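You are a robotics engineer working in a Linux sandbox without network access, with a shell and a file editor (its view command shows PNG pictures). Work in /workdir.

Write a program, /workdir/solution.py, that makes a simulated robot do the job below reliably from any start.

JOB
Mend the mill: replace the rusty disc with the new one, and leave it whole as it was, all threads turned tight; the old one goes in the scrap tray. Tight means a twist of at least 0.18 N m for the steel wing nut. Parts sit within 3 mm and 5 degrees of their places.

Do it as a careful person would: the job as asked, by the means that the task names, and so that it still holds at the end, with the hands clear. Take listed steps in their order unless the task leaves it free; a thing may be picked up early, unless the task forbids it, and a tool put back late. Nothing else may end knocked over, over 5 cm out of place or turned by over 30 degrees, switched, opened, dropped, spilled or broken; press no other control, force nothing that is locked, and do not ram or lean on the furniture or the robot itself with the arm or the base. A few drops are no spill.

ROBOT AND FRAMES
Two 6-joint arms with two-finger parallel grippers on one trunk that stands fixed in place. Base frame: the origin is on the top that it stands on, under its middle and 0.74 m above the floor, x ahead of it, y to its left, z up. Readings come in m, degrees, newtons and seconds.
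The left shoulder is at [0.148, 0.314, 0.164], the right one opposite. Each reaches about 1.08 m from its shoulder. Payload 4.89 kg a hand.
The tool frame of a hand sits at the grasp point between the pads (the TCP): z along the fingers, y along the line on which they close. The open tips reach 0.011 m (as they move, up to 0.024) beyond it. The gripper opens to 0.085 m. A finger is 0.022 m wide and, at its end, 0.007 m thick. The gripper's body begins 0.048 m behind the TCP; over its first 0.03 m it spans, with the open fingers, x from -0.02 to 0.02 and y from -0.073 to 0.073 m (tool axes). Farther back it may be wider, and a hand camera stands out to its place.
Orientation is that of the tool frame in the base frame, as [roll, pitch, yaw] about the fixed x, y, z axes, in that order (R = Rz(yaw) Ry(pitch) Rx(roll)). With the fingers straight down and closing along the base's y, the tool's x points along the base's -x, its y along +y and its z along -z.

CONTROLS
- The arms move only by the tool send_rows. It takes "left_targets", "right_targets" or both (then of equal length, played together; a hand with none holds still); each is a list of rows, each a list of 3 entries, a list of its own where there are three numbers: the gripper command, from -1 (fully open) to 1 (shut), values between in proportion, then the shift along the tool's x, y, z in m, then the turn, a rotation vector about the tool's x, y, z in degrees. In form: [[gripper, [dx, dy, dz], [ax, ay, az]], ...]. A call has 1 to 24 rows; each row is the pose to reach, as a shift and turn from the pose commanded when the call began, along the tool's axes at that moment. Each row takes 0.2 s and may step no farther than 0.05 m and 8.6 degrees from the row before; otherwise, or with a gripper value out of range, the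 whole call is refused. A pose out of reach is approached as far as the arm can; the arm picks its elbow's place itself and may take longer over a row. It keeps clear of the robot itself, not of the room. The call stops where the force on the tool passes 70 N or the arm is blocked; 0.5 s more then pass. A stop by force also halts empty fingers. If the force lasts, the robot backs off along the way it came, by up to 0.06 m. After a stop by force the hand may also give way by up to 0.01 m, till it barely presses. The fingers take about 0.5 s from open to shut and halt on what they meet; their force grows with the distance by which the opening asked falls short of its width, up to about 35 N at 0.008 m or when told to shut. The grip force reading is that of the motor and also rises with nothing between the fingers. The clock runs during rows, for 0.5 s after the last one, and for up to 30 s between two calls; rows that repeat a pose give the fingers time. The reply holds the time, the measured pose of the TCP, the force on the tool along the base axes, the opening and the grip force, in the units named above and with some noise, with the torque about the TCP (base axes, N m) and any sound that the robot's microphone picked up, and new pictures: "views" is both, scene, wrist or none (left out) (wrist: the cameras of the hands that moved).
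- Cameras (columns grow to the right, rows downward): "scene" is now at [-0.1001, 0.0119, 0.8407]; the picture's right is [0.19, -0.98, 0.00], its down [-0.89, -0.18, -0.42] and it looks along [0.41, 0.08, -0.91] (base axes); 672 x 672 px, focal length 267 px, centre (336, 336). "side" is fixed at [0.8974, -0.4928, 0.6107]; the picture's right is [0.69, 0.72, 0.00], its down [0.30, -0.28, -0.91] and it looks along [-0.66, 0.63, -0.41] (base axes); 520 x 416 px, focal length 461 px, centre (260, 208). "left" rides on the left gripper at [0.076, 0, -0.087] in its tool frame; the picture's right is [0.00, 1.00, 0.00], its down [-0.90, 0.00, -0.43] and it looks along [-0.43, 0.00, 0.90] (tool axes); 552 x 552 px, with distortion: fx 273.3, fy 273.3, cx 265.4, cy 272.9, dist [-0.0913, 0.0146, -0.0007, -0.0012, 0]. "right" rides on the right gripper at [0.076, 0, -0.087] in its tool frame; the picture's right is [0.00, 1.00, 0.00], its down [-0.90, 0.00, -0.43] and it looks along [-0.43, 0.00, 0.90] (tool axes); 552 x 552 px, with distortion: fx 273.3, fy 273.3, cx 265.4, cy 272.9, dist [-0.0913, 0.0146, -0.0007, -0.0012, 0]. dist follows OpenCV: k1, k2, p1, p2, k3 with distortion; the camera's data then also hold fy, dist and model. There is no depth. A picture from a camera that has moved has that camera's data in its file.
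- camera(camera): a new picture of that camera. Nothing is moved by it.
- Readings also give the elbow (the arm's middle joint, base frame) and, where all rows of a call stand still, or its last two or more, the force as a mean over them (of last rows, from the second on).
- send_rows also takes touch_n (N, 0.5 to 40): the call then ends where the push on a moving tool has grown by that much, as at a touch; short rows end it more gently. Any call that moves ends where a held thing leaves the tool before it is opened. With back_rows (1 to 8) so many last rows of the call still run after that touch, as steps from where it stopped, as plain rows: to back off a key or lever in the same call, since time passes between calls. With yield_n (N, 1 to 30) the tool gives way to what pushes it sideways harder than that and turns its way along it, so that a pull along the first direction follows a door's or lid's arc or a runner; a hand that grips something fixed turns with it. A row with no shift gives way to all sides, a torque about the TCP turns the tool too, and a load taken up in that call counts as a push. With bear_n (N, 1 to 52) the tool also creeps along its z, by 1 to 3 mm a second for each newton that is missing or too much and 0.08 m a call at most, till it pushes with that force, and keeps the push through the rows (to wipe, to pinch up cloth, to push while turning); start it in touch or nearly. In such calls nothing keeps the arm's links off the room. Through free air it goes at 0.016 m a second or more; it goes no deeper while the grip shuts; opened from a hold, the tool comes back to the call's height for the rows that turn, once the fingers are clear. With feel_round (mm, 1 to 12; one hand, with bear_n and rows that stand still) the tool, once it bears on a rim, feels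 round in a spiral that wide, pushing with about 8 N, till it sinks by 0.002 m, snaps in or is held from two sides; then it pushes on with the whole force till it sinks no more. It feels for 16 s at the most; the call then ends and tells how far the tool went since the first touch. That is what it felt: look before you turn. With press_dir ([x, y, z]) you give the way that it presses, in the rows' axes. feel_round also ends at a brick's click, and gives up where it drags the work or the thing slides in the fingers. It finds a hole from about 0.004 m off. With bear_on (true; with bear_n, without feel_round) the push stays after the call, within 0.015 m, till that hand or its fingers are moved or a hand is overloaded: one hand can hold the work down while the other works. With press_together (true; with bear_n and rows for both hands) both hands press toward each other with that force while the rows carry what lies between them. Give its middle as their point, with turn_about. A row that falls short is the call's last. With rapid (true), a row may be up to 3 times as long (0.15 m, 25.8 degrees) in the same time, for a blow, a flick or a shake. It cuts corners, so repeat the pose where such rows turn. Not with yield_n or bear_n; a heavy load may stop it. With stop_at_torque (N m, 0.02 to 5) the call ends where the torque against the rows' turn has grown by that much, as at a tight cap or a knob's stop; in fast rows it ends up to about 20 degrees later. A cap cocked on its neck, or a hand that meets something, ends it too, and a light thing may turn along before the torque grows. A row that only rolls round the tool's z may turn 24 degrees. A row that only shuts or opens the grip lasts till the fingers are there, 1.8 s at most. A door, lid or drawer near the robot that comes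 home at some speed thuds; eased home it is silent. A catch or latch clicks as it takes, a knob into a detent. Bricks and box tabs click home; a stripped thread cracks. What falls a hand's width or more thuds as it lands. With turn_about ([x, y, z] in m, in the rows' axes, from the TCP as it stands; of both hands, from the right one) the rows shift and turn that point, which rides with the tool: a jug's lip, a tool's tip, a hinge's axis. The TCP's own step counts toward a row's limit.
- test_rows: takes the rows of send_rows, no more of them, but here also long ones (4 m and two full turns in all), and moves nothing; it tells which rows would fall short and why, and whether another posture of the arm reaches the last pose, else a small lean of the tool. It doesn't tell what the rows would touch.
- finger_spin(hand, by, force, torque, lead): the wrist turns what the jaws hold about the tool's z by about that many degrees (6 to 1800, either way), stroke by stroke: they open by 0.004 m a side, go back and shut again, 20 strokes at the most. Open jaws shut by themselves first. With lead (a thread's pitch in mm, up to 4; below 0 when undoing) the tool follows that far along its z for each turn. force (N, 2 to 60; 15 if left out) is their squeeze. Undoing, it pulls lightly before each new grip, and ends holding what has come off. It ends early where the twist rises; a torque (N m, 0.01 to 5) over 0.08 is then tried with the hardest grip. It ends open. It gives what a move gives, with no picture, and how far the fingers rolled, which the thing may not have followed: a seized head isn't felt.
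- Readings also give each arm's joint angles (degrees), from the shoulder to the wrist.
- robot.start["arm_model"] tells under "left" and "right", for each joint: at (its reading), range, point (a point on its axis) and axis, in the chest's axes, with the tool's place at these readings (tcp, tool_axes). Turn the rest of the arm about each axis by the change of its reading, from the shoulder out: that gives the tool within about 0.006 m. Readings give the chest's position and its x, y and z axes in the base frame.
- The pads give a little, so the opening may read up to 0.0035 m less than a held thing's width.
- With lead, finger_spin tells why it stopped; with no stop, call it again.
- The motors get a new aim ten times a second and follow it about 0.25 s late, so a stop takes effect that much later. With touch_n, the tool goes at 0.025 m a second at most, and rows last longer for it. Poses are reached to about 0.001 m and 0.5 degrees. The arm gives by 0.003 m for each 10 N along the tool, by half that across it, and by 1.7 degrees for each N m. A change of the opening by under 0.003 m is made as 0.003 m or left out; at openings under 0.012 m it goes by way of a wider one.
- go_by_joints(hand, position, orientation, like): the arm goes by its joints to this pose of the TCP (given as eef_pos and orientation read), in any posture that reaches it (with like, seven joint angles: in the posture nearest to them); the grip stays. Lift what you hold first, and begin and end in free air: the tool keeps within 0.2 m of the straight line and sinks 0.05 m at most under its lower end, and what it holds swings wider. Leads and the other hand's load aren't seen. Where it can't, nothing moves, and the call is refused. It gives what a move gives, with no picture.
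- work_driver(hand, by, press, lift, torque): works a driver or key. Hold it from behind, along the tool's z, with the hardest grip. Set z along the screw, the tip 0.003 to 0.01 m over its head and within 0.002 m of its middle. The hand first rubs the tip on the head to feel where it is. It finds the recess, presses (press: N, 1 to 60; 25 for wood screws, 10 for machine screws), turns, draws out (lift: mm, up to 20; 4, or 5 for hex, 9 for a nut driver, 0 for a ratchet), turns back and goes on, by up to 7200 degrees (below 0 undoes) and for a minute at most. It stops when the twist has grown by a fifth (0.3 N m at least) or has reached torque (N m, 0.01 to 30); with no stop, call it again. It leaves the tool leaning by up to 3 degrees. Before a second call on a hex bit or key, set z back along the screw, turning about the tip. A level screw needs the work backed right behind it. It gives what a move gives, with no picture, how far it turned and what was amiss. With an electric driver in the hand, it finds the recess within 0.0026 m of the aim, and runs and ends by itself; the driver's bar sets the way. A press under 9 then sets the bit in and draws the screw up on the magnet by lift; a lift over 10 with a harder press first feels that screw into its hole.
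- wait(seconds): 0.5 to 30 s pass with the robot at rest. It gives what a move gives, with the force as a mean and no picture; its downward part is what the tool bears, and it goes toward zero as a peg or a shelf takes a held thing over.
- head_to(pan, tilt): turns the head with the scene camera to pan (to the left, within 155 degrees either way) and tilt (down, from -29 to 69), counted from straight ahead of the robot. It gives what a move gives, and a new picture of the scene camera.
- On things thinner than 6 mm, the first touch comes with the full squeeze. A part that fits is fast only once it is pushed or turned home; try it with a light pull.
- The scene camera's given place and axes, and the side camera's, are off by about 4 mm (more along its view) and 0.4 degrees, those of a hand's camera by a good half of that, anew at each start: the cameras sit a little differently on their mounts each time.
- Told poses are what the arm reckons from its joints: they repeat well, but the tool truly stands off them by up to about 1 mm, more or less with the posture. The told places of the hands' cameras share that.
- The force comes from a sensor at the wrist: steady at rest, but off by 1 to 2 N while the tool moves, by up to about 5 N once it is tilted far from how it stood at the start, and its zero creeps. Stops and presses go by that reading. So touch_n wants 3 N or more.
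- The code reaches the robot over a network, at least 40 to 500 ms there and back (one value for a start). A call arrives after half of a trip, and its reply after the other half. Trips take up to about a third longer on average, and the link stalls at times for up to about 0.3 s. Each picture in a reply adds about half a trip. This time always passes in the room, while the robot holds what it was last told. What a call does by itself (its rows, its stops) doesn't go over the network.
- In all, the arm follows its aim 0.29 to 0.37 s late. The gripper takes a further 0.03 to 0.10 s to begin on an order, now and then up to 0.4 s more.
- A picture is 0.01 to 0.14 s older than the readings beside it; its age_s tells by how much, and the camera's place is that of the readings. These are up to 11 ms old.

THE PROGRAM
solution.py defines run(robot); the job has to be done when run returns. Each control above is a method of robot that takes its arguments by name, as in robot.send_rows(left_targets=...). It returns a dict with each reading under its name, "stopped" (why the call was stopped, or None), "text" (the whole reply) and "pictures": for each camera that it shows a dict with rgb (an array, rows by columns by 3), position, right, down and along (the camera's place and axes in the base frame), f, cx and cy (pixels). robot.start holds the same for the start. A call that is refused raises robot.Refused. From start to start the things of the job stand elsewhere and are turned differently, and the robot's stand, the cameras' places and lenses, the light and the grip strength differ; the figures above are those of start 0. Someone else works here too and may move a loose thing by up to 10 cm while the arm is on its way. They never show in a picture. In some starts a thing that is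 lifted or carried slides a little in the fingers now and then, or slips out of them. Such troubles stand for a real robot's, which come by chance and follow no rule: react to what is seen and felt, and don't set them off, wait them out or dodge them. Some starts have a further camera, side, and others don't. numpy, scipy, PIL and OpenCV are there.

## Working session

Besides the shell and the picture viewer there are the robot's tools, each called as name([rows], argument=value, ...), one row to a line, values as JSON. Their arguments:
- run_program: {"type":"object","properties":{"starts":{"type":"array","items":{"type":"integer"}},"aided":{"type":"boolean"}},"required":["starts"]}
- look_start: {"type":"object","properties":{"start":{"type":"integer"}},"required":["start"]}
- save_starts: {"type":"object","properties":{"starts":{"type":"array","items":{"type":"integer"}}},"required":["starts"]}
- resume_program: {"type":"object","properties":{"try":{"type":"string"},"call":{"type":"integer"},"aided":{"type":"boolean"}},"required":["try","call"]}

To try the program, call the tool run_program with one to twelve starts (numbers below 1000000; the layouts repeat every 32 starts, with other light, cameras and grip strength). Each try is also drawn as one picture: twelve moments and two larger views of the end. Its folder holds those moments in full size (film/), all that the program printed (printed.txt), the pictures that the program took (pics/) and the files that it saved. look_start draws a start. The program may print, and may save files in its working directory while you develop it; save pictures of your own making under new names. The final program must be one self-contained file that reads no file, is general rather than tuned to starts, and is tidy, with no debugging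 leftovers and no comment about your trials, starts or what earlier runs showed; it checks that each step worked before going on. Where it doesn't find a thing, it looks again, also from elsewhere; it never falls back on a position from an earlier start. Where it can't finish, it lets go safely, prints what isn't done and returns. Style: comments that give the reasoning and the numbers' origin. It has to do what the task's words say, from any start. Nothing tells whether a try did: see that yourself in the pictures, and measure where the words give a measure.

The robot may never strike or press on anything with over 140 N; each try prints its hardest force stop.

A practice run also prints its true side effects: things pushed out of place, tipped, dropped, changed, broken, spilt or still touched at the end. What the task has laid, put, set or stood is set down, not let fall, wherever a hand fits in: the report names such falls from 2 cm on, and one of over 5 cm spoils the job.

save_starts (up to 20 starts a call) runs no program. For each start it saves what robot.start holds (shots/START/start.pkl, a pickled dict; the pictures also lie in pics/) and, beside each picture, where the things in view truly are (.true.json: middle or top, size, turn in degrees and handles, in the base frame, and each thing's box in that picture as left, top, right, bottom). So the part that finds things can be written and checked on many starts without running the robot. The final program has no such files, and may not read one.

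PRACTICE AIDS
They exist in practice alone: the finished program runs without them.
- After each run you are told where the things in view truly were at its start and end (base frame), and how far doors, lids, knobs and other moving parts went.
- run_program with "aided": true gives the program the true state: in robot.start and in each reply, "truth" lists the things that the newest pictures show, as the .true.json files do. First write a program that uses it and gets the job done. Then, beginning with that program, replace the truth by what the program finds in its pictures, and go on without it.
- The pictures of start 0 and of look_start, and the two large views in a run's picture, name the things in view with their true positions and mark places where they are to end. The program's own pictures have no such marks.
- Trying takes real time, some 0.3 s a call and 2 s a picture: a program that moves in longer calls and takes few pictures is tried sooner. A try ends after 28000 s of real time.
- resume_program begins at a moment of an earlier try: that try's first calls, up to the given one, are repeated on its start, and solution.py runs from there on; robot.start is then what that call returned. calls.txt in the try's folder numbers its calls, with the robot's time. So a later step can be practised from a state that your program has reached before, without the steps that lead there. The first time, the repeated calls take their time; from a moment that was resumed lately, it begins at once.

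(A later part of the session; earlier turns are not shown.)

```bash
cd /workdir; cat src/1_base.py src/2_arm.py
```

```text
from collections import namedtuple
from contextlib import suppress
from functools import partial, reduce
from itertools import chain, product

import cv2
import numpy as np
from scipy import ndimage
from scipy.spatial import ConvexHull
from scipy.spatial.transform import Rotation

# Lengths are in metres and angles in degrees; a pose is a 4 x 4 matrix.
MM = 0.001
X, Y, Z = np.eye(3)


class Trouble(Exception):
    """A step went wrong; the text says how. A new look and a new try may mend it."""


class NoRoom(Trouble):
    """No pose or way keeps clear of everything. Nothing has moved."""


class Slip(Trouble):
    """What was held has left the fingers."""


# ---------------------------------------------------------------- geometry

def norm(v):
    return np.sqrt(np.einsum("...i,...i->...", v, v))


def unit(v):
    v = np.asarray(v, float)
    return v / np.maximum(norm(v), 1e-12)[..., None]


def pose(place=(0, 0, 0), axes=np.eye(3)):
    result = np.eye(4)
    result[:3, :3], result[:3, 3] = axes, place
    return result


def shift(x=0.0, y=0.0, z=0.0):
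    return pose((x, y, z))


def turn(axis, angle):
    return pose(axes=Rotation.from_rotvec(unit(axis) * np.radians(angle)).as_matrix())


def aimed(place, z, x):
    """The pose whose z is given and whose x is as near as can be to the one given."""
    z = unit(z)
    x = unit(x - z * np.dot(x, z))
    return pose(place, np.column_stack([x, np.cross(z, x), z]))


def inverse(a):
    return np.linalg.inv(a)


def carry(a, points):
    """Points given in the frame of pose a, in the frame that a is given in."""
    return np.asarray(points, float) @ a[:3, :3].T + a[:3, 3]


def twist(a):
    """The rotation vector of a pose, or of each of many."""
    return np.degrees(Rotation.from_matrix(a[..., :3, :3]).as_rotvec())


def straight(a, b, step, angle=8.0):
    """Evenly spaced poses on the straight way from a (left out) to b."""
    move, spin = b[:3, 3] - a[:3, 3], twist(inverse(a) @ b)
    count = int(max(1, np.ceil(norm(move) / step), np.ceil(norm(spin) / angle)))
    return [pose(move * t) @ a @ turn(spin, norm(spin) * t) for t in np.arange(1, count + 1) / count]


# A solid is a function that gives the signed distance of points from it.

def capsule(a, b, radius):
    a, way = np.asarray(a, float), np.subtract(b, a)

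    def distance(points):
        off = points - a
        part = np.clip(off @ way / max(way @ way, 1e-12), 0, 1)
        return norm(off - part[..., None] * way) - radius
    return distance


def outside(*beyond):
    """Distance from a body, given how far points lie beyond each of its square-set faces."""
    return np.sqrt(sum(np.maximum(b, 0) ** 2 for b in beyond)) + np.minimum(reduce(np.maximum, beyond), 0)


def cylinder(a, b, radius):
    middle, axis, half = np.add(a, b) / 2, unit(np.subtract(b, a)), norm(np.subtract(b, a)) / 2

    def distance(points):
        off = points - middle
        along = off @ axis
        return outside(np.abs(along) - half, norm(off - along[..., None] * axis) - radius)
    return distance


def box(frame, low, high):
    back, middle, half = inverse(frame), np.add(low, high) / 2, np.subtract(high, low) / 2

    def distance(points):
        return outside(*np.moveaxis(np.abs(carry(back, points) - middle) - half, -1, 0))
    return distance


# ---------------------------------------------------------------- the robot's shape

FULL_WIDTH = 0.085
# The hand camera in the tool frame (data sheet): x is the picture's right, z the view.
CAMERA = aimed((0.076, 0, -0.087), (-0.43, 0, 0.903), Y)
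# The controller refuses poses that bring the arm near the rest of the robot or near its own
# limbs; by the post it treats the gripper like a rod 0.1 m thick (all probed with test_rows).
BODY_GAP, OWN_GAP = 0.005, 0.025
GUARD = np.array([(0, 0, z, 0.049) for z in (-0.06, -0.085, -0.11)])


def tip_reach(width):
    """How far the finger tips stand beyond the TCP: they swing on a parallelogram."""
    return np.interp(width, (0, 0.026, 0.043, 0.064, 0.085), (0.0242, 0.0242, 0.0223, 0.0181, 0.0111))


def gripper_balls(width):
    """Balls (x, y, z, radius in the tool frame) that fill the fingers, links, palm, plug and camera.

    The outline is that of the data sheet, refined with side views of one hand from the other.
    """
    half, tip = width / 2 / MM, tip_reach(width) / MM
    joint, knee = np.array([half + 19, tip - 52]), np.array([53 + half * 0.24, -62 - half * 0.4])
    balls = [(0, 0, -68, 20), (0, 0, -95, 24), (0, 0, -122, 38), (0, 0, -145, 38), (58, 0, -113, 14), (-36, 0, -99, 16)]
    for side in (-1, 1):
        balls += [(83, side * 6, -101, 19), (0, side * 26, -80, 20), *((-46, side * 8, z, 10) for z in (-93, -112))]
        for x in (-1, 1):
            balls += [(x * 7, side * (half + 3.5), tip - 4, 4.5)]
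            balls += [(x * 4.5, side * (half + 6.5), tip - back, 7) for back in (13, 24, 35)]
            balls += [(x * 8, side * y, z, 12) for y, z in (joint, (joint + knee) / 2, knee, (50, -88))]
    return np.array(balls) * MM


def post_solids():
    """The camera post, which is part of the robot: foot, plate, leaning pole and head."""
    return [cylinder((0, 0, 0), (0, 0, 0.08), 0.05),
            box(pose(), (-0.115, -0.026, 0.08), (0.075, 0.026, 0.10)),
            capsule((0, 0, 0.10), (-0.16, 0, 0.772), 0.015),
            capsule((-0.15, 0, 0.84), (-0.12, 0, 0.84), 0.12)]


def beads(a, b, radius):
    """A row of balls that stands in for a capsule."""
    return np.linspace([*a, radius], [*b, radius], int(2 + 2 * norm(np.subtract(b, a)) / radius))


def post_balls():
    """The post as it hides things from a camera."""
    return np.vstack([beads((0, 0, 0.01), (0, 0, 0.05), 0.055), beads((0, 0, 0.10), (-0.16, 0, 0.772), 0.021),
                      *(beads((-0.11, y, 0.09), (0.064, y, 0.09), 0.016) for y in (-0.015, 0.015))])


class Arm:
    """Kinematics of one arm, for many postures at once.

    Both are the same six-joint arm with three parallel axes, the left one mirrored. Only
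    the posture of the start is used (arm ahead, elbow up, wrist not flipped), so that every
    way can be sent as plain rows.
    """

    def __init__(self, start, name):
        model = start["arm_model"][name]
        real = [0, 1, 3, 4, 5, 6]                      # the third entry is no joint
        at = np.array(model["point"])[real] + start["chest position"]
        across = np.array(model["axis"][1])
        self.mirror = np.array([1.0, -np.sign(at[0, 1]), 1.0])
        self.shoulder = at[0]
        self.upper, self.fore = (norm(v - across * (v @ across)) for v in (at[2] - at[1], at[3] - at[2]))
        self.aside = abs((at[4] - at[0]) @ across)
        self.wrist = norm(at[5] - at[4]) / np.sqrt(2)  # the last point lies as far along the tool
        self.tool = norm(np.add(model["tcp"], start["chest position"]) - at[5]) + self.wrist
        self.limits = np.array(model["range"])[real] + [2, -2]
        self.limits[4] = 14, 166                       # away from the wrist's dead points
        self.limits[2] = 15, 157.5                     # the elbow neither stretched nor folded shut

    def chain(self, joints):
        """Elbow, the three wrist points, the parallel axes' direction and the tool's pose."""
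        q = np.radians(np.atleast_2d(joints)).T[..., None]
        ahead, across = np.cos(q[0]) * X + np.sin(q[0]) * Y, np.cos(q[0]) * Y - np.sin(q[0]) * X

        def leaning(angle):
            return np.sin(angle) * ahead + np.cos(angle) * Z
        link = leaning(q[1] + q[2] - q[3] + np.pi / 2)
        z = np.cos(q[4]) * across + np.sin(q[4]) * leaning(q[1] + q[2] - q[3] + np.pi)
        x = -np.cos(q[5]) * link - np.sin(q[5]) * np.cross(z, link)
        elbow = self.upper * leaning(q[1])
        first = elbow + self.fore * leaning(q[1] + q[2])
        second = first + self.aside * across
        third = second + self.wrist * link
        points = [self.shoulder + p * self.mirror for p in (elbow, first, second, third, third + self.tool * z)]
        x, z = x * self.mirror, z * self.mirror
        tool = np.tile(np.eye(4), (len(x), 1, 1))
        tool[:, :3] = np.stack([x, np.cross(z, x), z, points[4]], -1)
        return points[:4], across * self.mirror, tool

    def tools(self, joints):
        return self.chain(joints)[2]

    def solve(self, poses):
        """Joint angles for tool poses; NaN where there are none within the limits."""
        poses = np.asarray(poses).reshape(-1, 4, 4)
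        x, z = poses[:, :3, 0] * self.mirror, poses[:, :3, 2] * self.mirror
        third = (poses[:, :3, 3] - self.shoulder) * self.mirror - self.tool * z
        with np.errstate(invalid="ignore", divide="ignore"):
            q0 = np.arctan2(third[:, 1], third[:, 0]) - np.arcsin(self.aside / norm(third[:, :2]))
            ahead = np.column_stack([np.cos(q0), np.sin(q0), 0 * q0])
            across = np.cross(Z, ahead)
            link = unit(np.cross(z, across))
            second = third - self.wrist * link
            out, up = (second * ahead).sum(1), second[:, 2]
            q2 = np.arccos((out ** 2 + up ** 2 - self.upper ** 2 - self.fore ** 2) / (2 * self.upper * self.fore))
            q1 = np.arctan2(out, up) - np.arctan2(self.fore * np.sin(q2), self.upper + self.fore * np.cos(q2))
            q3 = q1 + q2 + np.pi / 2 - np.arctan2((link * ahead).sum(1), link[:, 2])
            q4 = np.arccos((z * across).sum(1))
            q5 = np.arctan2(-(x * np.cross(z, link)).sum(1), -(x * link).sum(1))
            middle = self.limits.mean(1)
            joints = (np.degrees(np.column_stack([q0, q1, q2, q3, q4, q5])) - middle + 180) % 360 - 180 + middle
            joints[~((joints >= self.limits[:, 0]) & (joints <= self.limits[:, 1])).all(1)] = np.nan
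        return joints

    def limbs(self, joints):
        """Capsules (end, end, radius) round the arm's housings and tubes, shoulder first."""
        (elbow, first, second, third), across, tool = self.chain(joints)
        link, z = unit(third - second), tool[:, :3, 2]
        return [(self.shoulder + 0.04 * across, self.shoulder + 0.155 * across, 0.063),
                (self.shoulder + 0.138 * across, elbow + 0.138 * across, 0.052),
                (elbow + 0.01 * across, elbow + 0.155 * across, 0.063),
                (elbow + 0.007 * across, first + 0.007 * across, 0.042),
                (first - 0.015 * across, second, 0.042),
                (second - 0.02 * link, third, 0.042),
                (third - 0.02 * z, third + 0.085 * z, 0.041)], tool

    def foot(self):
        return capsule(self.shoulder * (1, 1, 0), self.shoulder + 0.01 * Z, 0.07)

    def solids(self, joints, width):
        """The whole arm as an obstacle for the other one."""
        limbs, tool = self.limbs(joints)
        hand = [(carry(tool[0], (0, -0.045, -0.07)), carry(tool[0], (0, 0.045, -0.07)), 0.04),
                (carry(tool[0], (0, 0, -0.13)), carry(tool[0], (0.083, 0, -0.101)), 0.035),
                (carry(tool[0], (0, -width / 2, 0)), carry(tool[0], (0, width / 2, 0)), 0.03)]
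        return [self.foot()] + [capsule(a[0], b[0], r) for a, b, r in limbs] + [capsule(*c) for c in hand]

    def balls(self, joints, width):
        """The whole arm as it hides things from a camera; that camera's own case is left out."""
        limbs, tool = self.limbs(joints)
        hand = gripper_balls(width)
        hand = hand[hand[:, 0] < 0.05]
        return np.vstack([beads(self.shoulder * (1, 1, 0), self.shoulder + 0.04 * Z, 0.08),
                          *(beads(a[0], b[0], radius + 0.006) for a, b, radius in limbs),
                          np.column_stack([carry(tool[0], hand[:, :3]), hand[:, 3] + 0.002])])

    def room(self, joints, balls, body, things):
        """The least gap round the arm in each posture; -1 for postures that don't exist.

        balls ride on the tool, body holds the solids of the rest of the robot and things
        those of the room.
        """
        joints = np.atleast_2d(joints)
        gap, real = np.full(len(joints), -1.0), ~np.isnan(joints[:, 0])
        if not real.any():
            return gap
        limbs, tool = self.limbs(joints[real])
        points, radii = [], []
        for (a, b, radius), count in zip(limbs, (3, 11, 4, 11, 5, 5, 5)):
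            points.append(a[:, None] + (b - a)[:, None] * np.linspace(0, 1, count)[:, None])
            radii += [radius] * count
        balls = np.vstack([GUARD, balls])
        points.append(np.einsum("nij,kj->nki", tool[:, :3, :3], balls[:, :3]) + tool[:, None, :3, 3])
        hand = len(radii)
        wrist, guard = hand - 15, slice(hand, hand + len(GUARD))
        points, radii = np.concatenate(points, 1), np.r_[radii, balls[:, 3]]
        to_body, to_things = radii.copy(), radii.copy()
        to_body[:guard.stop] += BODY_GAP
        to_things[guard] = 0
        gaps = [(solid(points) - to_body).min(1) for solid in body]
        gaps += [(solid(points) - to_things).min(1) for solid in things]
        # Against its own limbs: wrist and hand can meet foot and upper arm, the hand the forearm too.
        own = [(self.foot()(points[:, wrist:]) - to_things[wrist:]).min(1)]
        for (a, b, radius), begin in zip(limbs, (wrist, wrist, hand, hand)):
            off, way = points[:, begin:] - a[:, None], (b - a)[:, None]
            part = np.clip((off * way).sum(2) / (way * way).sum(2), 0, 1)
            own.append((norm(off - part[..., None] * way) - to_things[begin:]).min(1) - radius)
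        gaps.append(3 * (np.min(own, 0) - OWN_GAP))    # OWN_GAP is a berth already: little more is wanted
        gap[real] = np.min(gaps, 0)
        return gap


# How far (m) the hand can move for a degree of each joint, roughly: for spacing the checks.
SWEEP = np.radians([0.6, 0.7, 0.55, 0.3, 0.26, 0.1])


def between(a, b, step=0.012):
    """Postures from a (left out) to b."""
    count = int(max(1, np.ceil(norm((b - a) * SWEEP) / step)))
    return a + (b - a) * (np.arange(1, count + 1) / count)[:, None]


def through(corners):
    return np.vstack([corners[:1]] + [between(a, b) for a, b in zip(corners, corners[1:])])


def grow_trees(start, goal, blocked, limits, random):
    """Some free way: two trees of straight joint moves are grown towards each other."""
    def grow(tree, towards):
        index = int(np.argmin(norm((np.array([joints for joints, _ in tree]) - towards) * SWEEP)))
        way = between(tree[index][0], towards)
        bad = blocked(way)
        reach = int(np.argmax(bad)) - 2 if bad.any() else len(way)
        if reach > 0:
            tree.append((way[reach - 1], index))
        return reach > 0, not bad.any()

    def branch(tree):
        way, index = [], len(tree) - 1
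        while index is not None:
            joints, index = tree[index]
            way.append(joints)
        return way

    trees = [(start, None)], [(goal, None)]
    for count in range(300):
        one, other = trees[count % 2], trees[1 - count % 2]
        sample = start + (goal - start) * random.random() + random.normal(size=6) * (10 + count / 6)
        if grow(one, np.clip(sample, *limits.T))[0] and grow(other, one[-1][0])[1]:
            return through(branch(trees[0])[::-1] + branch(trees[1])[1:])
    return None


def plan(arm, start, goal, room, seed=0, toll=None):
    """A list of postures from start to goal that keeps clear, or None.

    First tried are ways that rise at both ends and pass the pole on the arm's own side, then a
    search; at last the corners are cut. With a toll (a weight for each place of the TCP) the way
    is also bent towards where that is low. A wide berth is preferred, but near the ends no more
    is asked than the ends themselves have.
    """
    ends = np.array([start, goal])
    at_ends, random = room(ends) - 0.002, np.random.default_rng(seed)

    def blocked(way):
        near = at_ends + 0.15 * np.maximum(norm((way[:, None] - ends) * SWEEP) - 0.04, 0)
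        return room(way) < np.minimum(berth, near.min(1))

    def length(way, weighted=False):
        steps = norm(np.diff(way, axis=0) * SWEEP)
        if weighted:
            places = arm.tools(way)[:, :3, 3]
            steps = (steps / 2 + norm(np.diff(places, axis=0))) * toll((places[1:] + places[:-1]) / 2)
        return steps.sum()

    def leave(tool, height, aside):
        """Postures that take the tool up, before the pole, and over to the arm's own side of it."""
        side, poses = np.sign(arm.shoulder[1]), [shift(z=max(height - tool[2, 3], 0.01)) @ tool]
        if aside and side * tool[1, 3] < 0.05:
            poses.append(shift(x=max(0.1 - tool[0, 3], 0)) @ poses[-1])
            poses.append(shift(y=side * 0.08 - tool[1, 3]) @ poses[-1])
        if aside and side * tool[1, 3] < aside:
            poses.append(shift(y=side * aside - poses[-1][1, 3]) @ poses[-1])
        return [joints for joints in arm.solve(poses) if not np.isnan(joints[0])]

    def improved(way, rounds, bend):
        for _ in range(rounds):
            i, j = np.sort(random.choice(len(way), 2, replace=False))
            corners = way[[i, j]]
            if bend and random.random() < 0.8:
                middle = arm.tools((way[(i + j) // 2] + corners.mean(0)) / 2)[0]
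                middle = arm.solve(pose((random.normal(size=3) - Z) * 0.12 * length(corners)) @ middle)[0]
                corners = corners if np.isnan(middle[0]) else np.insert(corners, 1, middle, 0)
            cut = through(corners)
            if length(cut, bend) < 0.98 * length(way[i:j + 1], bend) and not blocked(cut).any():
                way = np.vstack([way[:i], cut, way[j + 1:]])
        return way

    ups, downs = ([leave(tool, *how) for how in product((0.12, 0.2, 0.28, 0.36, 0.45), (0, 0.14, 0.24))]
                  for tool in arm.tools(ends))
    pairs = [*zip(ups, downs), *product(ups, [downs[0], []]), *product([ups[0], []], downs)] if toll else zip(ups, downs)
    plain = [through(ends)] + [through([start, *up, *down[::-1], goal]) for up, down in pairs]
    if toll:
        plain.sort(key=lambda way: length(way[::4], True))
    found = []
    for berth, search in ((0.03, seed), (0.018, seed), (0.018, True), (0.008, seed), (0.008, True))[bool(toll):]:
        if search:
            way = grow_trees(start, goal, blocked, arm.limits, random)
        else:
            way = next((way for way in plain if not any(blocked(way[::step]).any() for step in (6, 1))), None)
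        if way is None:
            continue
        way = improved(way, 60 * (length(way) > 1.01 * length(ends)), False)
        found.append((way, berth))
        if length(way) < 1.6 * length(ends) + 0.6:
            break
    if not found:
        return None
    way, berth = min(found, key=lambda entry: length(entry[0]) - 10 * entry[1])
    return improved(way, 200, True) if toll else way
```

```bash
cd /workdir; cat src/3_hand.py
```

```text
# ---------------------------------------------------------------- moving a hand

def thinned(poses, count):
    """At most so many of the poses, the last one among them."""
    return [poses[index] for index in np.unique(np.linspace(len(poses) - 1, 0, count).round().astype(int))]


class Link:
    """The robot, with its newest readings and the solids that stand round it."""

    def __init__(self, robot):
        self.robot, self.latest = robot, robot.start
        self.things = {}                               # name -> solids, to keep clear of
        self.shapes = {}                               # name -> shape and frame, for what pictures show
        self.over_bench = None                         # the space above the bench, as a solid
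        self.random = np.random.default_rng(0)
        self.doubt = 0.0                               # how much chance enters into choices, so that a new try differs
        self.hands = {name: Hand(self, name) for name in ("left", "right")}

    def call(self, control, **arguments):
        try:
            reply = getattr(self.robot, control)(**arguments)
        except self.robot.Refused as refusal:
            raise Trouble(f"the robot refused a move ({refusal})") from None
        self.latest = {**self.latest, **reply}         # a picture comes without readings
        return reply

    def record(self, name, shape, frame, solids):
        self.things[name], self.shapes[name] = solids, (shape, frame)

    def forget(self, name):
        self.things.pop(name, None)
        self.shapes.pop(name, None)

    def frame(self, name):
        return self.shapes[name][1]

    def solids(self, without=()):
        return [solid for name, solids in self.things.items() if name not in without for solid in solids]

    def elbow_room(self, points, without=()):
        """How far the places on the bench below some points are from all that stands on it."""
        solids = self.solids(("room", *without)) + post_solids() + [hand.arm.foot() for hand in self.hands.values()]
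        return np.min([solid(points * (1, 1, 0) + 0.02 * Z) for solid in solids], 0)

    def peril(self, points):
        """How bad it is to carry a part at some points: if it slips, it skips by a third of its fall."""
        height = np.maximum(points[:, 2], 0.02)
        free = np.minimum(self.elbow_room(points) - 0.04, -self.over_bench(points) - 0.01)
        return 1 + 25 * height + 5 * np.exp(-np.maximum(free, 0) / (0.3 * height))


class Hand:
    """One arm with its gripper and camera."""

    def __init__(self, link, name):
        self.link, self.name, self.arm = link, name, Arm(link.latest, name)
        self.aim = self.pose                           # the pose commanded last; rows count from it
        self.opening = FULL_WIDTH                      # the width commanded last
        self.load = None                               # balls round what it holds, in the tool frame
        self.mount_error = np.eye(4)                   # how the camera sits off its told place

    def reading(self, name):
        return np.array(self.link.latest[f"{self.name}_{name}"], float)

    @property
    def pose(self):
        return pose(self.reading("eef_pos"),
                    Rotation.from_euler("xyz", self.reading("orientation"), degrees=True).as_matrix())

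    @property
    def joints(self):
        return np.delete(self.reading("joint angles"), 2)

    @property
    def width(self):
        return float(self.reading("width"))

    @property
    def other(self):
        return next(hand for hand in self.link.hands.values() if hand is not self)

    @property
    def solids(self):
        return self.arm.solids(self.joints, self.width)

    def room(self, width=None, load=None, without=()):
        """A function that gives the gap round this arm for postures, as things stand now."""
        balls = gripper_balls(self.width if width is None else width)
        body, things = post_solids() + self.other.solids, self.link.solids(without)
        if load is None:
            return lambda joints: self.arm.room(joints, balls, body, things)
        # A load is kept over the bench, where it can be found again if it slips.
        return lambda joints: np.fmin(self.arm.room(joints, np.vstack([balls, load]), body, things),
                                      -self.link.over_bench(self.arm.tools(joints)[:, :3, 3]) - 0.02)

    def gaps(self, ways, width, without=()):
        """The least gap round the arm along each of some ways (equally long lists of poses).

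        width is the fingers' opening: one for all poses of a way, or one for each.
        """
        if not len(ways):
            return np.zeros(0)
        joints = self.arm.solve(ways).reshape(len(ways), -1, 6)
        # A joint that would have to unwind by a full turn on the way rules that way out.
        gaps = np.where((np.abs(np.diff(joints, axis=1)) > 90).any((1, 2)), -1.0, 1.0)
        for step, opening in enumerate(np.broadcast_to(width, joints.shape[1])):
            left = gaps > 0
            gaps[left] = np.minimum(gaps[left], self.room(opening, without=without)(joints[left, step]))
        return gaps

    def choices(self, options, way, cost, width, without=(), enough=0.012, least=0, low=False):
        """The options whose ways are clear, by most room (up to enough) less their cost (in m).

        On a low way the bench is always near the finger tips, so there it counts for less.
        """
        ways = np.array([way(*option) for option in options])
        gaps = self.gaps(ways, width, without)
        clear = np.flatnonzero(gaps > least)
        if low:
            gaps[clear] = np.minimum(4 * gaps[clear], self.gaps(ways[clear], width, ("room", *without)))
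        merit = np.minimum(gaps, enough) + self.link.doubt * self.link.random.random(len(gaps))
        for index in sorted(clear, key=lambda index: cost(*options[index]) - merit[index])[:25]:
            poses = ways[index]
            # Ask the controller too, for a way 2 mm nearer to the pole than is planned.
            nearer = [pose(2 * MM * unit(((-0.04, 0, 0) - carry(p, -0.09 * Z)) * (1, 1, 0))) @ p for p in poses]
            lead = self.route(nearer[0], self.room(without=self.link.things))
            if lead is not None and self.allows(thinned(lead, 12) + thinned(nearer, 12)):
                yield options[index]

    def best(self, options, way, cost, purpose, **what):
        for option in self.choices(options, way, cost, **what):
            return option
        raise NoRoom(f"there is no room to {purpose}")

    def rows(self, poses):
        rows, grip, last = [], 1 - 2 * self.opening / FULL_WIDTH, np.zeros(3)
        for step in inverse(self.aim) @ np.array(poses):
            spin = twist(step)                         # past half a turn it has to go on, not flip over
            last = min((spin + whole * unit(spin) for whole in (0, -360, 360)), key=lambda v: norm(v - last))
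            rows.append([grip, step[:3, 3].tolist(), last.tolist()])
        return {f"{self.name}_targets": rows}

    def allows(self, poses):
        """Whether the controller, which has a check of its own, would play these poses."""
        try:
            return "fall short" not in self.link.robot.test_rows(**self.rows(thinned(poses, 24)))["text"]
        except self.link.robot.Refused:
            return False

    def send(self, poses, **options):
        """Play the poses as rows. Tells whether a stop that was asked for ended them early."""
        for first in range(0, len(poses), 24):
            part = poses[first:first + 24]
            reply = self.link.call("send_rows", **self.rows(part), **options)
            why = reply["stopped"] or ("a pose was out of reach" if "out of reach" in reply["text"] else "")
            if "row's line" in why:                    # a touch leaves the aim on the way
                way = [p for a, b in zip([self.aim] + part, part) for p in straight(a, b, 0.2 * MM)]
                self.aim = min(way, key=lambda p, at=self.pose: norm(p[:3, 3] - at[:3, 3]))
            else:
                self.aim = self.pose if why or "bear_n" in options else part[-1]
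            if self.load is not None and ("left the tool" in why or self.width < 2 * MM):
                self.load = None
                raise Slip("a part slipped out of the fingers")
            if any(word in why for word in ("its limit", "blocked", "out of reach")):
                raise Trouble(why)
            if why:
                return True
        return False

    def line(self, goal, step=0.015, **options):
        return self.send(straight(self.aim, goal, step), **options)

    def move(self, by, step=0.015, **options):
        return self.line(pose(by) @ self.aim, step, **options)

    def grip(self, width):
        self.opening = width
        self.send([self.aim])

    def route(self, goal, room, *how):
        """Rows along a planned way to a pose, or None."""
        start, end = self.arm.solve([self.aim, goal])
        way = plan(self.arm, self.joints if np.isnan(start[0]) else start, end, room, *how) if room(end)[0] > 0 else None
        if way is None:
            return None
        # The arm lags and so cuts corners: rows are no longer than the gap round it allows.
        way = np.vstack([between(a, b, 2 * MM) for a, b in zip(way, way[1:])])
        tools, stride = self.arm.tools(way), np.clip(room(way), 0.015, 0.042)
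        poses, last = [self.aim], way[0]
        for joints, tool, most in zip(way, tools, stride):
            step = inverse(poses[-1]) @ tool
            if (norm(step[:3, 3]) > most or norm(twist(step)) > 7.0
                    or norm((joints - last) * SWEEP) > 1.5 * most):
                poses.append(tool)
                last = joints
        return poses[1:] + straight(poses[-1], goal, 0.045, 8.4)

    def travel(self, goal, opening=None):
        """Go to a pose through free air; the fingers may change meanwhile."""
        if opening is not None:
            self.opening = opening
        room = self.room(max(self.width, self.opening), self.load)
        for seed in range(4):
            poses = self.route(goal, room, seed, None if self.load is None else self.link.peril)
            if poses is not None and self.allows(poses):
                self.send(poses)
                return self.settle()
        raise NoRoom(f"no free way was found for the {self.name} arm")

    def settle(self):
        """In free air, take out what the tool is off its aim, so that errors don't add up."""
        goal, off = self.aim, inverse(self.aim) @ self.pose
        if norm(off[:3, 3]) > 0.8 * MM or norm(twist(off)) > 0.5:
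            self.aim = self.pose
            self.line(goal)

    def force(self, goal):
        """Go to a pose close by and give the force on the tool there, as a mean over 0.6 s."""
        self.send([goal] * 4)
        return self.reading("wrist_force")
```

```bash
cd /workdir; cat src/4_see.py src/5_world.py
```

```text
# ---------------------------------------------------------------- fitting shapes to pictures
# Steel mirrors the bench and the light varies, so things are known by their edges: a shape is a
# set of convex pieces, and its outlines are moved until they lie on edges in the pictures.

SURE = 0.3                    # a value of match (see there) that chance doesn't give


def lathe(*profile, at=np.eye(4)):
    """Corners (mm) of a turned piece, from pairs of place along z and radius."""
    angles = np.arange(28) * 2 * np.pi / 28
    return carry(at, [(r * np.cos(a), r * np.sin(a), z) for z, r in profile for a in angles])


def block(xs, ys, zs):
    return np.array(list(product(xs, ys, zs)), float)


class Shape:
    def __init__(self, *pieces):
        self.planes, ends, normals = [], [], []
        for corners in pieces:
            hull = ConvexHull(np.asarray(corners) * MM)
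            self.planes.append(np.unique(hull.equations.round(7), axis=0))
            for face, neighbours in enumerate(hull.neighbors):
                for corner, other in enumerate(neighbours):
                    pair = hull.equations[[face, other], :3]
                    if other > face and pair[0] @ pair[1] < 0.99999:
                        ends.append(hull.points[np.delete(hull.simplices[face], corner)])
                        normals.append(pair)
        self.ends, self.normals = np.array(ends), np.array(normals)
        self.sharp = (self.normals[:, 0] * self.normals[:, 1]).sum(1) < 0.5
        corners = self.ends.reshape(-1, 3)
        self.middle = (corners.min(0) + corners.max(0)) / 2
        self.size = norm(corners - self.middle).max()

    def hides(self, points, eye, margin=-0.2 * MM):
        """Whether the shape, grown by the margin, lies between the eye and each of the points."""
        hidden = np.zeros(len(points), bool)
        near = np.flatnonzero(sight_gaps(points, eye, self.middle[None])[:, 0] < self.size + margin)
        for planes in self.planes:
            here, there = (p @ planes[:, :3].T + planes[:, 3] - margin for p in (points[near], eye))
            with np.errstate(divide="ignore", invalid="ignore"):
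                cut = here / (here - there)
            enter = np.where(here > 0, np.where(there > 0, 2, cut), 0).max(1)
            hidden[near] |= enter < np.where((here <= 0) & (there > 0), cut, 1).min(1)
        return hidden

    def outline(self, eye, spacing):
        """Evenly spaced points on the silhouettes and sharp edges seen from the eye, and their directions."""
        facing = np.einsum("ek,efk->ef", eye - self.ends[:, 0], self.normals) > 0
        ends = self.ends[(facing[:, 0] != facing[:, 1]) | (self.sharp & facing.any(1))]
        ways = ends[:, 1] - ends[:, 0]
        reach = np.cumsum(norm(ways))
        marks = np.arange(spacing / 2, reach[-1], spacing)
        edge = np.searchsorted(reach, marks)
        points = ends[edge, 1] - unit(ways[edge]) * (reach[edge] - marks)[:, None]
        shown = ~self.hides(points, eye)
        return points[shown], unit(ways[edge])[shown]


def sight_gaps(points, eye, places):
    """How near the lines of sight from the eye to the points come to each of some places."""
    length, ways = norm(points - eye)[:, None], unit(points - eye)
    along = ways @ (places - eye).T
    nearest = np.clip(along, 0, length)
    return np.sqrt(np.maximum(norm(places - eye) ** 2 - 2 * nearest * along + nearest ** 2, 0))


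def sample(image, pixels):
    """The image between its pixels, for any array of (column, row)."""
    flat = np.asarray(pixels, np.float32).reshape(-1, 2) - 0.5
    padded = np.resize(flat, (-(-len(flat) // 1024), 1024, 2))
    values = cv2.remap(image, padded, None, cv2.INTER_LINEAR, borderMode=cv2.BORDER_REPLICATE)
    return values.reshape(-1, *image.shape[2:])[:len(flat)].reshape(np.shape(pixels)[:-1] + image.shape[2:])


class View:
    """A picture of a hand's camera, and what stood in the way when it was taken."""

    FAINT = 0.035                                      # a slope of log colour per pixel that is barely an edge

    def __init__(self, hand, picture, robot, shapes):
        self.hand, self.robot, self.shapes = hand, robot, shapes
        self.told = pose(picture["position"], np.column_stack([picture[k] for k in ("right", "down", "along")]))
        self.focal = np.array([picture["f"], picture.get("fy", picture["f"])])
        self.centre, self.lens = np.array([picture["cx"], picture["cy"]]), picture.get("dist", np.zeros(5))
        self.size = np.array(picture["rgb"].shape[1::-1])
        # In logarithms a shadow only adds a constant, and halving the grey part favours changes of colour.
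        self.logs = np.log(cv2.GaussianBlur(picture["rgb"].astype(np.float32), (0, 0), 0.9) + 15)
        down, right = np.gradient(self.logs - self.logs.mean(2, keepdims=True) / 2, axis=(0, 1))
        xx, yy, xy = ((a * b).sum(2) for a, b in ((right, right), (down, down), (right, down)))
        self.slopes = np.dstack([xx + yy, xx - yy, 2 * xy])
        # Edge directions with their angles doubled, so that dark on light counts like light on dark.
        self.grain = self.slopes / (self.slopes[..., :1] + self.FAINT ** 2)

    @property
    def camera(self):
        return self.told @ self.hand.mount_error

    def project(self, points, camera=None):
        local = carry(inverse(self.camera if camera is None else camera), points)
        x, y = np.moveaxis(np.clip(local[..., :2] / np.maximum(local[..., 2:], 1e-4), -1.6, 1.6), -1, 0)
        (k1, k2, p1, p2, k3), r = self.lens, x * x + y * y
        grow = 1 + r * (k1 + r * (k2 + r * k3))
        return self.centre + self.focal * np.stack([x * grow + 2 * p1 * x * y + p2 * (r + 2 * x * x),
                                                    y * grow + 2 * p2 * x * y + p1 * (r + 2 * y * y)], -1)

    def shows(self, points, without=(), margin=1.5 * MM):
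        """Whether points are in the picture, and behind neither the robot nor a known thing."""
        eye, pixels = self.camera[:3, 3], self.project(points)
        shown = ((pixels > 5) & (pixels < self.size - 5)).all(1)
        shown[shown] = (sight_gaps(points[shown], eye, self.robot[:, :3]) > self.robot[:, 3] + margin).all(1)
        for name, (shape, frame) in self.shapes.items():
            if name not in without:
                shown[shown] = ~shape.hides(carry(inverse(frame), points[shown]), carry(inverse(frame), eye), margin)
        return shown

    def outline(self, shape, frame, without=(), spacing=3):
        """A shape's outline points here (its own frame; so many pixels apart), the directions
        across them in the picture, and the share of the outline that these points are."""
        eye = carry(inverse(frame), self.camera[:3, 3])
        points, ways = shape.outline(eye, spacing * norm(eye - shape.middle) / self.focal[0])
        along = unit(self.project(carry(frame, points + MM * ways)) - self.project(carry(frame, points)))
        shown = self.shows(carry(frame, points), without)
        return points[shown], along[shown, ::-1] * (1, -1), shown.mean()


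def doubled(across):
    return np.stack([across[..., 0] ** 2 - across[..., 1] ** 2, 2 * across[..., 0] * across[..., 1]], -1)


def match(views, shape, frame, without=(), moves=np.zeros((1, 3))):
    """How well the outlines lie on edges, 1 at best and about 0 by chance, for each of some
    small moves of the shape. What is hidden counts a little against it."""
    total, weight = np.zeros(len(moves)), 1e-9
    for view in views:
        points, across, share = view.outline(shape, frame, without)
        if len(points):
            middle = carry(frame, points.mean(0))
            pixels = view.project(carry(frame, points)) + (view.project(middle + moves) - view.project(middle))[:, None]
            total += share * (sample(view.grain, pixels)[..., 1:] * doubled(across)).sum(2).mean(1)
        weight += share
    return total / max(weight, 0.6)


def proof(views, shape, frame, without=()):
    """Like match, but in each view the weakest side or direction of the outline counts.

    A small shape can lie along any long edge by chance, but not all round.
    """
    bins, worst = np.array([turn(Z, angle)[:2, 0] for angle in range(0, 360, 60)]).T, []
    for view in views:
        points, across, _ = view.outline(shape, frame, without)
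        pixels = view.project(carry(frame, np.vstack([shape.middle, points])))
        agree = (sample(view.grain, pixels)[1:, 1:] * doubled(across)).sum(1)
        weights = np.hstack([np.maximum(unit(pixels[1:] - pixels[0]) @ bins, 0), (1 + doubled(across) @ bins) / 2]) ** 2
        worst.append((agree @ weights / (weights.sum(0) + 1)).min())
    return np.mean(worst)


def setting(views, shape, frame, without=()):
    """How plain the ground round a shape is (0 to 1), and by how much the shape is greyer than it."""
    middle, grid = carry(frame, shape.middle), block(*[np.linspace(-1, 1, 25)] * 2, [0])
    ground = (*middle[:2], carry(frame, shape.ends)[..., 2].min()) + grid[norm(grid) < 1] * (shape.size + 0.013)
    plain, round_it, on_it = [], [], []
    for view in views:
        behind = shape.hides(carry(inverse(frame), ground), carry(inverse(frame), view.camera[:3, 3]), 4 * MM)
        pixels = view.project(ground[view.shows(ground, without, 4 * MM) & ~behind])
        inside = carry(frame, 0.8 * view.outline(shape, frame, without, 1.5)[0] + 0.2 * shape.middle)
        if len(pixels) and len(inside):
            plain += list(sample(view.grain, pixels)[:, 0] < 0.5)
            round_it += list(sample(view.logs, pixels) @ (1, 0, -1))
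            on_it += list(sample(view.logs, view.project(inside)) @ (1, 0, -1))
    return (np.mean(plain), np.median(round_it) - np.percentile(on_it, 30)) if plain else (0, 0)


def search(views, shape, frames, reach, step, without=()):
    """Pairs of match and frame, the best first: each frame at its best move along the bench."""
    moves = block(*[np.arange(-reach, reach + step / 2, step)] * 2, [0])
    scores = [match(views, shape, frame, without, moves) for frame in frames]
    found = [(score.max(), pose(moves[score.argmax()]) @ frame) for score, frame in zip(scores, frames)]
    return sorted(found, key=lambda entry: -entry[0])


def nudge(values):
    """A small change of pose: three shifts in mm and three turns in degrees."""
    return pose(np.multiply(values[:3], MM), Rotation.from_rotvec(np.radians(values[3:])).as_matrix())


def nudged(frame, values):
    """A frame shifted along the base's axes and turned about them where it is."""
    return pose(frame[:3, 3]) @ nudge(values) @ pose(axes=frame[:3, :3])


# Which values of a nudge a fit may change: 0 to 5 move the shape, 6 to 11 the camera on the hand.
ON_BENCH, LEANING = [0, 1, 5], [0, 1, 2, 3, 4, 5]
WITH_MOUNT = ON_BENCH + [6, 7, 8, 9, 10, 11]


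def fit(views, shape, frame, without=(), free=ON_BENCH, reaches=(6, 4, 3, 2, 2)):
    """Move a shape onto the edges of some views, looking so many pixels to either side.

    The camera's seat is held near its told place, which the data sheet has within 3 mm and 0.25 degrees.
    """
    hand, spread = views[0].hand, np.eye(12)[free]
    stiffness, moved = spread @ np.repeat([1e-3, 1e-3, 3.0 ** -2, 0.25 ** -2], 3), np.zeros(len(free))
    for reach in reaches:
        steps, slopes, misses, weights = np.arange(-reach - 0.5, reach + 0.6, 0.25), [], [], []
        for view in views:
            points, across, _ = view.outline(shape, frame, without)
            if not len(points):
                continue

            def place(values):
                return view.project(carry(nudged(frame, values[:6]), points), view.camera @ nudge(values[6:]))
            pixels = place(np.zeros(12))
            seen = sample(view.slopes, pixels[:, None] + steps[:, None] * across[:, None])
            square = np.maximum((seen[..., 1:] * doubled(across)[:, None]).sum(2), 0)
            peaks = (square[:, 1:-1] > square[:, :-2]) & (square[:, 1:-1] >= square[:, 2:])
            worth = peaks * (square / (square + (2 * View.FAINT) ** 2) * np.exp(-0.7 * (steps / reach) ** 2))[:, 1:-1]
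            # The peak's middle is the mean of the pixel round it, weighted by the strength.
            near = square * (np.abs(steps - steps[1 + worth.argmax(1), None]) < 1.1) + 1e-12
            misses.append(near @ steps / near.sum(1))
            weights.append(worth.max(1))
            slopes.append(np.column_stack([((place(0.1 * one) - pixels) * across).sum(1) / 0.1 for one in spread]))
        if not misses:
            break
        slopes, misses, weights, change = np.vstack(slopes), np.hstack(misses), np.hstack(weights), 0 * moved
        for _ in range(5):
            # Neighbouring points err together, by about a pixel: ten of them count as one.
            trust = 0.1 * weights / (1 + ((misses - slopes @ change) / (0.35 * reach)) ** 2)
            normal = slopes.T * trust @ slopes + np.diag(stiffness)
            change = np.linalg.solve(normal, slopes.T * trust @ misses - stiffness * moved)
        values, moved = change @ spread, moved + change
        frame, hand.mount_error = nudged(frame, values[:6]), hand.mount_error @ nudge(values[6:])
    return frame


def best_fit(views, shape, frames, reach, step, without=()):
    """Match and frame of the best of some frames on the bench, after search and fit."""
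    fitted = [fit(views, shape, frame, without) for _, frame in search(views, shape, frames, reach, step, without)[:3]]
    return max(((match(views, shape, frame, without)[0], frame) for frame in fitted), key=lambda entry: entry[0])


# ---------------------------------------------------------------- the mill and its parts
# Sizes were measured in close pictures; shapes and rods are given in mm. The mill's frame lies on
# the shaft, in the plane where the nuts seat: x up, z out of the mill. A part's frame lies in its
# flat face, z along its bore; a nut's wings spread along x.

SHAFT_HEIGHT = 0.125
STUD = 0.060                  # the two studs lie this far to either side of the shaft
THREAD = 0.006                # a nut is free after six turns of 1 mm
NUT_OFF = 0.016               # and 3 mm clear of its stud's tip when it is this far out
DISC_HOME = -0.053            # where the disc's face lies when it is home
# The disc leaves the shaft after 31 mm. With the yoke 37 mm back it can be lifted out between
# the sleeves with 3 mm to spare on both sides, and the yoke still hangs on the studs.
DISC_OUT, YOKE_OUT = 0.034, 0.037
DISC_THICK = 0.0085           # of its plate
HOPPER_BACK, HOPPER_TOP = 144.5, 116.5
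TRAY_SIZE, TRAY_FLOOR, TRAY_WALL = np.array([0.144, 0.124]), 0.004, 0.030
# The mill is bolted halfway along its bench and faces the front edge, which is about this far off.
BENCH_DEPTH, BENCH_HALF, MILL_INSET = 0.7, 0.6, 0.17


def disc_pieces(z=0):
    at = shift(z=z)
    return lathe((0, 30), (0.7, 42), (4.5, 42), (8.5, 38), at=at), lathe((8.5, 13.2), (42, 13.2), at=at)


def wing(side):
    edge = [(6.5, 1.5), (10.5, 2), (15.5, 7), (17.8, 12), (17.8, 17), (14.3, 20), (11, 19.5), (8.2, 15), (5.5, 9)]
    return [(side * x, y, z) for x, z in edge for y in (-1.9, 1.9)]


BODY_PIECES = [lathe((-89, 31), (-69, 42), (-54, 42)), lathe((-180, 30), (-89, 30)),
               lathe((40, 23), (80, 50), (HOPPER_TOP, 54), at=shift(z=-HOPPER_BACK) @ turn(Y, 90)),
               block((-6.5, 6.5), (-60, 60), (-70.5, -61)),
               *(lathe((-74, 10.2), (-59.5, 10.2), at=shift(y=y)) for y in (-60, 60))]
YOKE_PIECES = [block((-7, 7), (-60, 60), (-8, -0.5)), lathe((-9, 12), (4.7, 12)), lathe((4.7, 2.7), (16.2, 2.7)),
               lathe((16.2, 12), (25.5, 12)), *(lathe((-59.5, 8.3), (0.2, 8.3), at=shift(y=y)) for y in (-60, 60))]
STAND_PIECES = [block((-125, -115), (-42, 42), (-176, -72)), block((-125, 0), (-24, 24), (-146, -96)),
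                block((-110, 15), (-12, 12), (-214, -180)), lathe((-304, 16), (-204, 16), at=shift(x=-95))]
WHOLE_MILL = Shape(*BODY_PIECES, *YOKE_PIECES, *disc_pieces(DISC_HOME / MM))
BARE_MILL, YOKE = Shape(*BODY_PIECES, *STAND_PIECES), Shape(*YOKE_PIECES)
HOPPER_RIM = Shape(lathe((-0.5, 53), (0, 53)))
BENCH = Shape(block((-BENCH_DEPTH / MM, 0), (-BENCH_HALF / MM, BENCH_HALF / MM), (-0.5, 0)))


def mill_pose(x, y, heading):
    return aimed((x, y, SHAFT_HEIGHT), turn(Z, heading)[:3, 0], Z)


def rods(frame, *rows):
    """Cylinders from rows of (end, end, radius)."""
    return [cylinder(*carry(frame, np.array([a, b]) * MM), radius * MM) for a, b, radius in rows]


def mill_solids(mill):
    return rods(mill,
                ((80, 0, -144), (117, 0, -144), 55), ((55, 0, -144), (80, 0, -144), 50),    # hopper
                ((30, 0, -144), (55, 0, -144), 36),
                ((0, 0, -210), (0, 0, -79), 32), ((0, 0, -84), (0, 0, -53), 45),            # body, bell
                ((0, -62, -66), (0, 62, -66), 12),                                          # lugs
                ((-125, 0, -121), (0, 0, -121), 26), ((-125, 0, -124), (-110, 0, -124), 64),  # stand
                ((-105, 0, -204), (0, 0, -204), 14), ((-95, 0, -302), (-95, 0, -204), 17))  # crank


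def yoke_solids(mill, slide):
    yoke = mill @ shift(z=slide)
    sleeves = [((0, v, -59), (0, v, 0), 8) for v in (-60, 60)]
    bar = box(yoke, np.array([-7, -60, -8]) * MM, np.array([7, 60, 0]) * MM)
    return rods(yoke, *sleeves, ((0, 0, -11), (0, 0, 26), 12)) + [bar]


def stud_solids(mill):
    return rods(mill, *(((0, v, -59), (0, v, 13), 2.5) for v in (-60, 60)))


def tray_solids(tray):
    """Its four walls, thickened by what its place may be off."""
    walls = []
    for axis, side in product((0, 1), (-1, 1)):
        low, high = np.r_[-TRAY_SIZE / 2 - 0.006, 0], np.r_[TRAY_SIZE / 2 + 0.006, TRAY_WALL + 0.002]
        low[axis], high[axis] = np.sort(side * (TRAY_SIZE[axis] / 2 + np.array([-0.003, 0.006])))
        walls.append(box(tray, low, high))
    return walls


def bench_solids(bench, side):
    """The bench (its frame: on the front edge, x outward) and the room round it.

    Walls are assumed right behind it and beside the end where the idle arm stands. On the
    working arm's side (the sign of y) the shoulder overhangs the end, so only low things can be there.
    """
    def beyond(xs, near, top):
        ys = np.sort([side * near, side * 2 * np.sign(near)])
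        return box(bench, (xs[0], ys[0], -1), (xs[1], ys[1], top))
    return [box(bench, (-BENCH_DEPTH, -BENCH_HALF, -0.12), (0, BENCH_HALF, 0)),
            box(bench, (-1, -2, -1), (-BENCH_DEPTH - 0.01, 2, 2)), beyond((-1, 2), -BENCH_HALF - 0.035, 2),
            beyond((-1, 0), BENCH_HALF, 0.06), beyond((-1, 0), BENCH_HALF + 0.2, 0.3),
            beyond((-1, -0.35), BENCH_HALF, 0.3)]


def ring(radius, height, size, count):
    angles = np.arange(count) * 2 * np.pi / count
    return [(radius * np.cos(a), radius * np.sin(a), height, size) for a in angles]


def side_hold(tilt, height, depth):
    """The tool in a part's frame: coming from +x, tilted from the bore's axis by so much, with
    the camera towards the part's face and the finger tips reaching past the axis by depth."""
    lean = turn(Y, tilt)[:3, :3]
    along = -lean[:, 2]
    return aimed(Z * height + along * (depth - tip_reach(0)), along, lean[:, 0])


class Kind:
    """A kind of loose thing: its shape, and the ways it can rest with its middle over the origin."""

    def __init__(self, shape, radius, solids, period, tumbles=()):
        self.shape, self.radius, self.solids, self.period = shape, radius * MM, solids, period
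        self.proven = 0.3 if radius > 30 else 0.15     # a credit (see there) that look-alikes don't reach
        step = min(15, 360 // radius)                  # degrees; its rim moves by 6 mm for each
        frames = [turn(Z, yaw) for yaw in range(0, period, step)]
        frames += [turn(Z, yaw) @ tumble for tumble in tumbles for yaw in range(0, 360, step)]
        self.rests = [pose(carry(frame, shape.middle) * (-1, -1, 0)) @ self.grounded(frame) for frame in frames]

    def grounded(self, frame):
        return shift(z=-carry(frame, self.shape.ends)[..., 2].min()) @ frame

    def record(self, link, name, frame):
        link.record(name, self.shape, frame, self.solids(frame))


class Part(Kind):
    """A kind of thing that the fingers take.

    steps (from, to, radius) and balls stand in for it at rest and in the hand. For the side hold,
    the pads' middle is pad_height over its face, they open so wide and shut on about the gauge.
    """

    def __init__(self, shape, steps, period, tumbles, balls, gauge, pad_height, opening):
        super().__init__(shape, steps[0][2], lambda frame: rods(frame, *[((0, 0, a), (0, 0, b), r) for a, b, r in steps]),
                         period, tumbles)
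        self.balls, self.turns = np.array(balls) * MM, [turn(Z, yaw) for yaw in range(0, 360, max(period, 15))]
        self.gauge, self.pad_height, self.opening = gauge * MM, pad_height * MM, opening * MM

    def load(self, hold):
        """Its balls in the frame of a tool that holds it so."""
        return np.column_stack([carry(inverse(hold), self.balls[:, :3]), self.balls[:, 3]])

    def tipped(self, hold, angle):
        """Its frame when it is tipped on its edge so that the tool stands steeper by an angle."""
        return self.grounded(turn(np.cross(Z, hold[:3, 2]), angle))


TRAY = Kind(Shape(*(block(*sides, (0, 30)) for s in (-1, 1)
                    for sides in (((s * 72, s * 75), (-59, 59)), ((-69, 69), (s * 62, s * 65))))),
            radius=90, solids=tray_solids, period=180)
# A nut is pinched flat by both wings, above its hub. Fallen over, it rests on its hub's rim and
# both wings, or on its hub's side and one wing; rarely it stays upside down or on a wing's end.
# The two thin pieces draw the ends of its bore.
NUT = Part(Shape(lathe((0, 7.3), (9.5, 6.7)), wing(-1), wing(1), *(lathe((z - 0.3, 3.2), (z + 0.3, 3.2)) for z in (0, 9.5))),
           steps=[(0, 20, 18)], period=180,
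           tumbles=[turn(X, 117), *(turn(X, 90) @ turn(Z, roll) for roll in (-17, 17)), turn(X, 180), turn(Y, 121)],
           balls=[(0, 0, 7, 7), (10, 0, 13, 7), (-10, 0, 13, 7)], gauge=4.5, pad_height=24, opening=32)
# A disc is pinched by its hub; fallen over, it rests on its rim and the hub's end.
DISC = Part(Shape(*disc_pieces(), lathe((41.5, 6.3), (42.3, 6.3))),
            steps=[(0, 10, 42), (10, 42, 14)], period=1, tumbles=[turn(Y, 129), turn(Y, 180)],
            balls=ring(37, 5, 5.5, 20) + ring(22, 6, 6, 8) + [(0, 0, 29, 14)], gauge=27.5, pad_height=26.5, opening=40)


def upright(frame):
    return frame[2, 2] > 0.99


# Holds with their costs; the fingers' opening, what they then shut on, and how far they sink first.
Pinches = namedtuple("Pinches", "holds opening gauge sink")


def pinches(kind, frame):
    """Ways to pick up a part that rests on the bench: those that hold it in a known attitude,
    so that it can be stood anywhere, and rough ones that only serve to shift it."""
    def both_ways(holds):
        """With the camera on either side. The steeper the tool stands, the better."""
        return [(hold @ turn(Z, flip), cost + 0.012 * (1 + (frame @ hold)[2, 2]))
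                for hold, cost in holds if (frame @ hold)[2, 2] < -0.25 for flip in (0, 180)]

    def low(point, heading, tilt):
        """The pads' lowest corner by a point of the part, and 2.5 mm over the ground till they sink."""
        ground = pose(carry(frame, point) * (1, 1, 0) + Z * carry(frame, kind.shape.ends)[..., 2].min())
        return (inverse(frame) @ ground @ turn(Z, heading) @ shift(x=-0.007 * (tilt > 0))
                @ side_hold(tilt, 0.0025 + 0.011 * np.sin(np.radians(tilt)), 0))

    if kind is DISC:
        hub = Pinches(both_ways((spin @ side_hold(tilt, 0.03, depth), -0.3 * depth) for spin in kind.turns
                                for tilt in (0, 15, 30, 45, 60, 72) for depth in (0.014, 0.008)), 0.05, kind.gauge, 0)
        rim = Pinches(both_ways((spin @ aimed((0.03 + tip_reach(0), 0, 0.0045), -X, Y), 0) for spin in kind.turns), 0.03, None, 0)
        return hub, hub if upright(frame) else rim
    # Jaws that shut askew turn a nut until they lie on its wings' tips or square to those.
    across = np.degrees(np.arctan2(*(frame[1::-1, 1] if upright(frame) else frame[1::-1, 2])))
    rough = Pinches(both_ways((low(0.012 * Z, across + off, tilt), 0.003 * (off % 180 > 0) + 0.003 * (off % 90 > 0))
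                              for off in np.arange(0, 360, 22.5) for tilt in (0, 15, 30, 45, 60, 70)), 0.05, None, 0.004)
    if upright(frame):                                 # flat by the wings, the tips just clear of the hub
        return Pinches(both_ways((spin @ shift(x=0.0065) @ side_hold(tilt, 0.0115, 0) @ shift(x=-0.003), 0)
                                 for spin in kind.turns for tilt in range(0, 46, 15)), 0.03, None, 0), rough
    # A lying nut is taken from wing tip to wing tip, the tool leaning away from its face: the more
    # it leans, the steeper it stands when the nut is stood up.
    return Pinches(both_ways((low(0.0145 * Z, across, tilt), -2.5e-4 * tilt) for tilt in range(15, 66, 10)), 0.05, 0.0345, 0.004), rough
```

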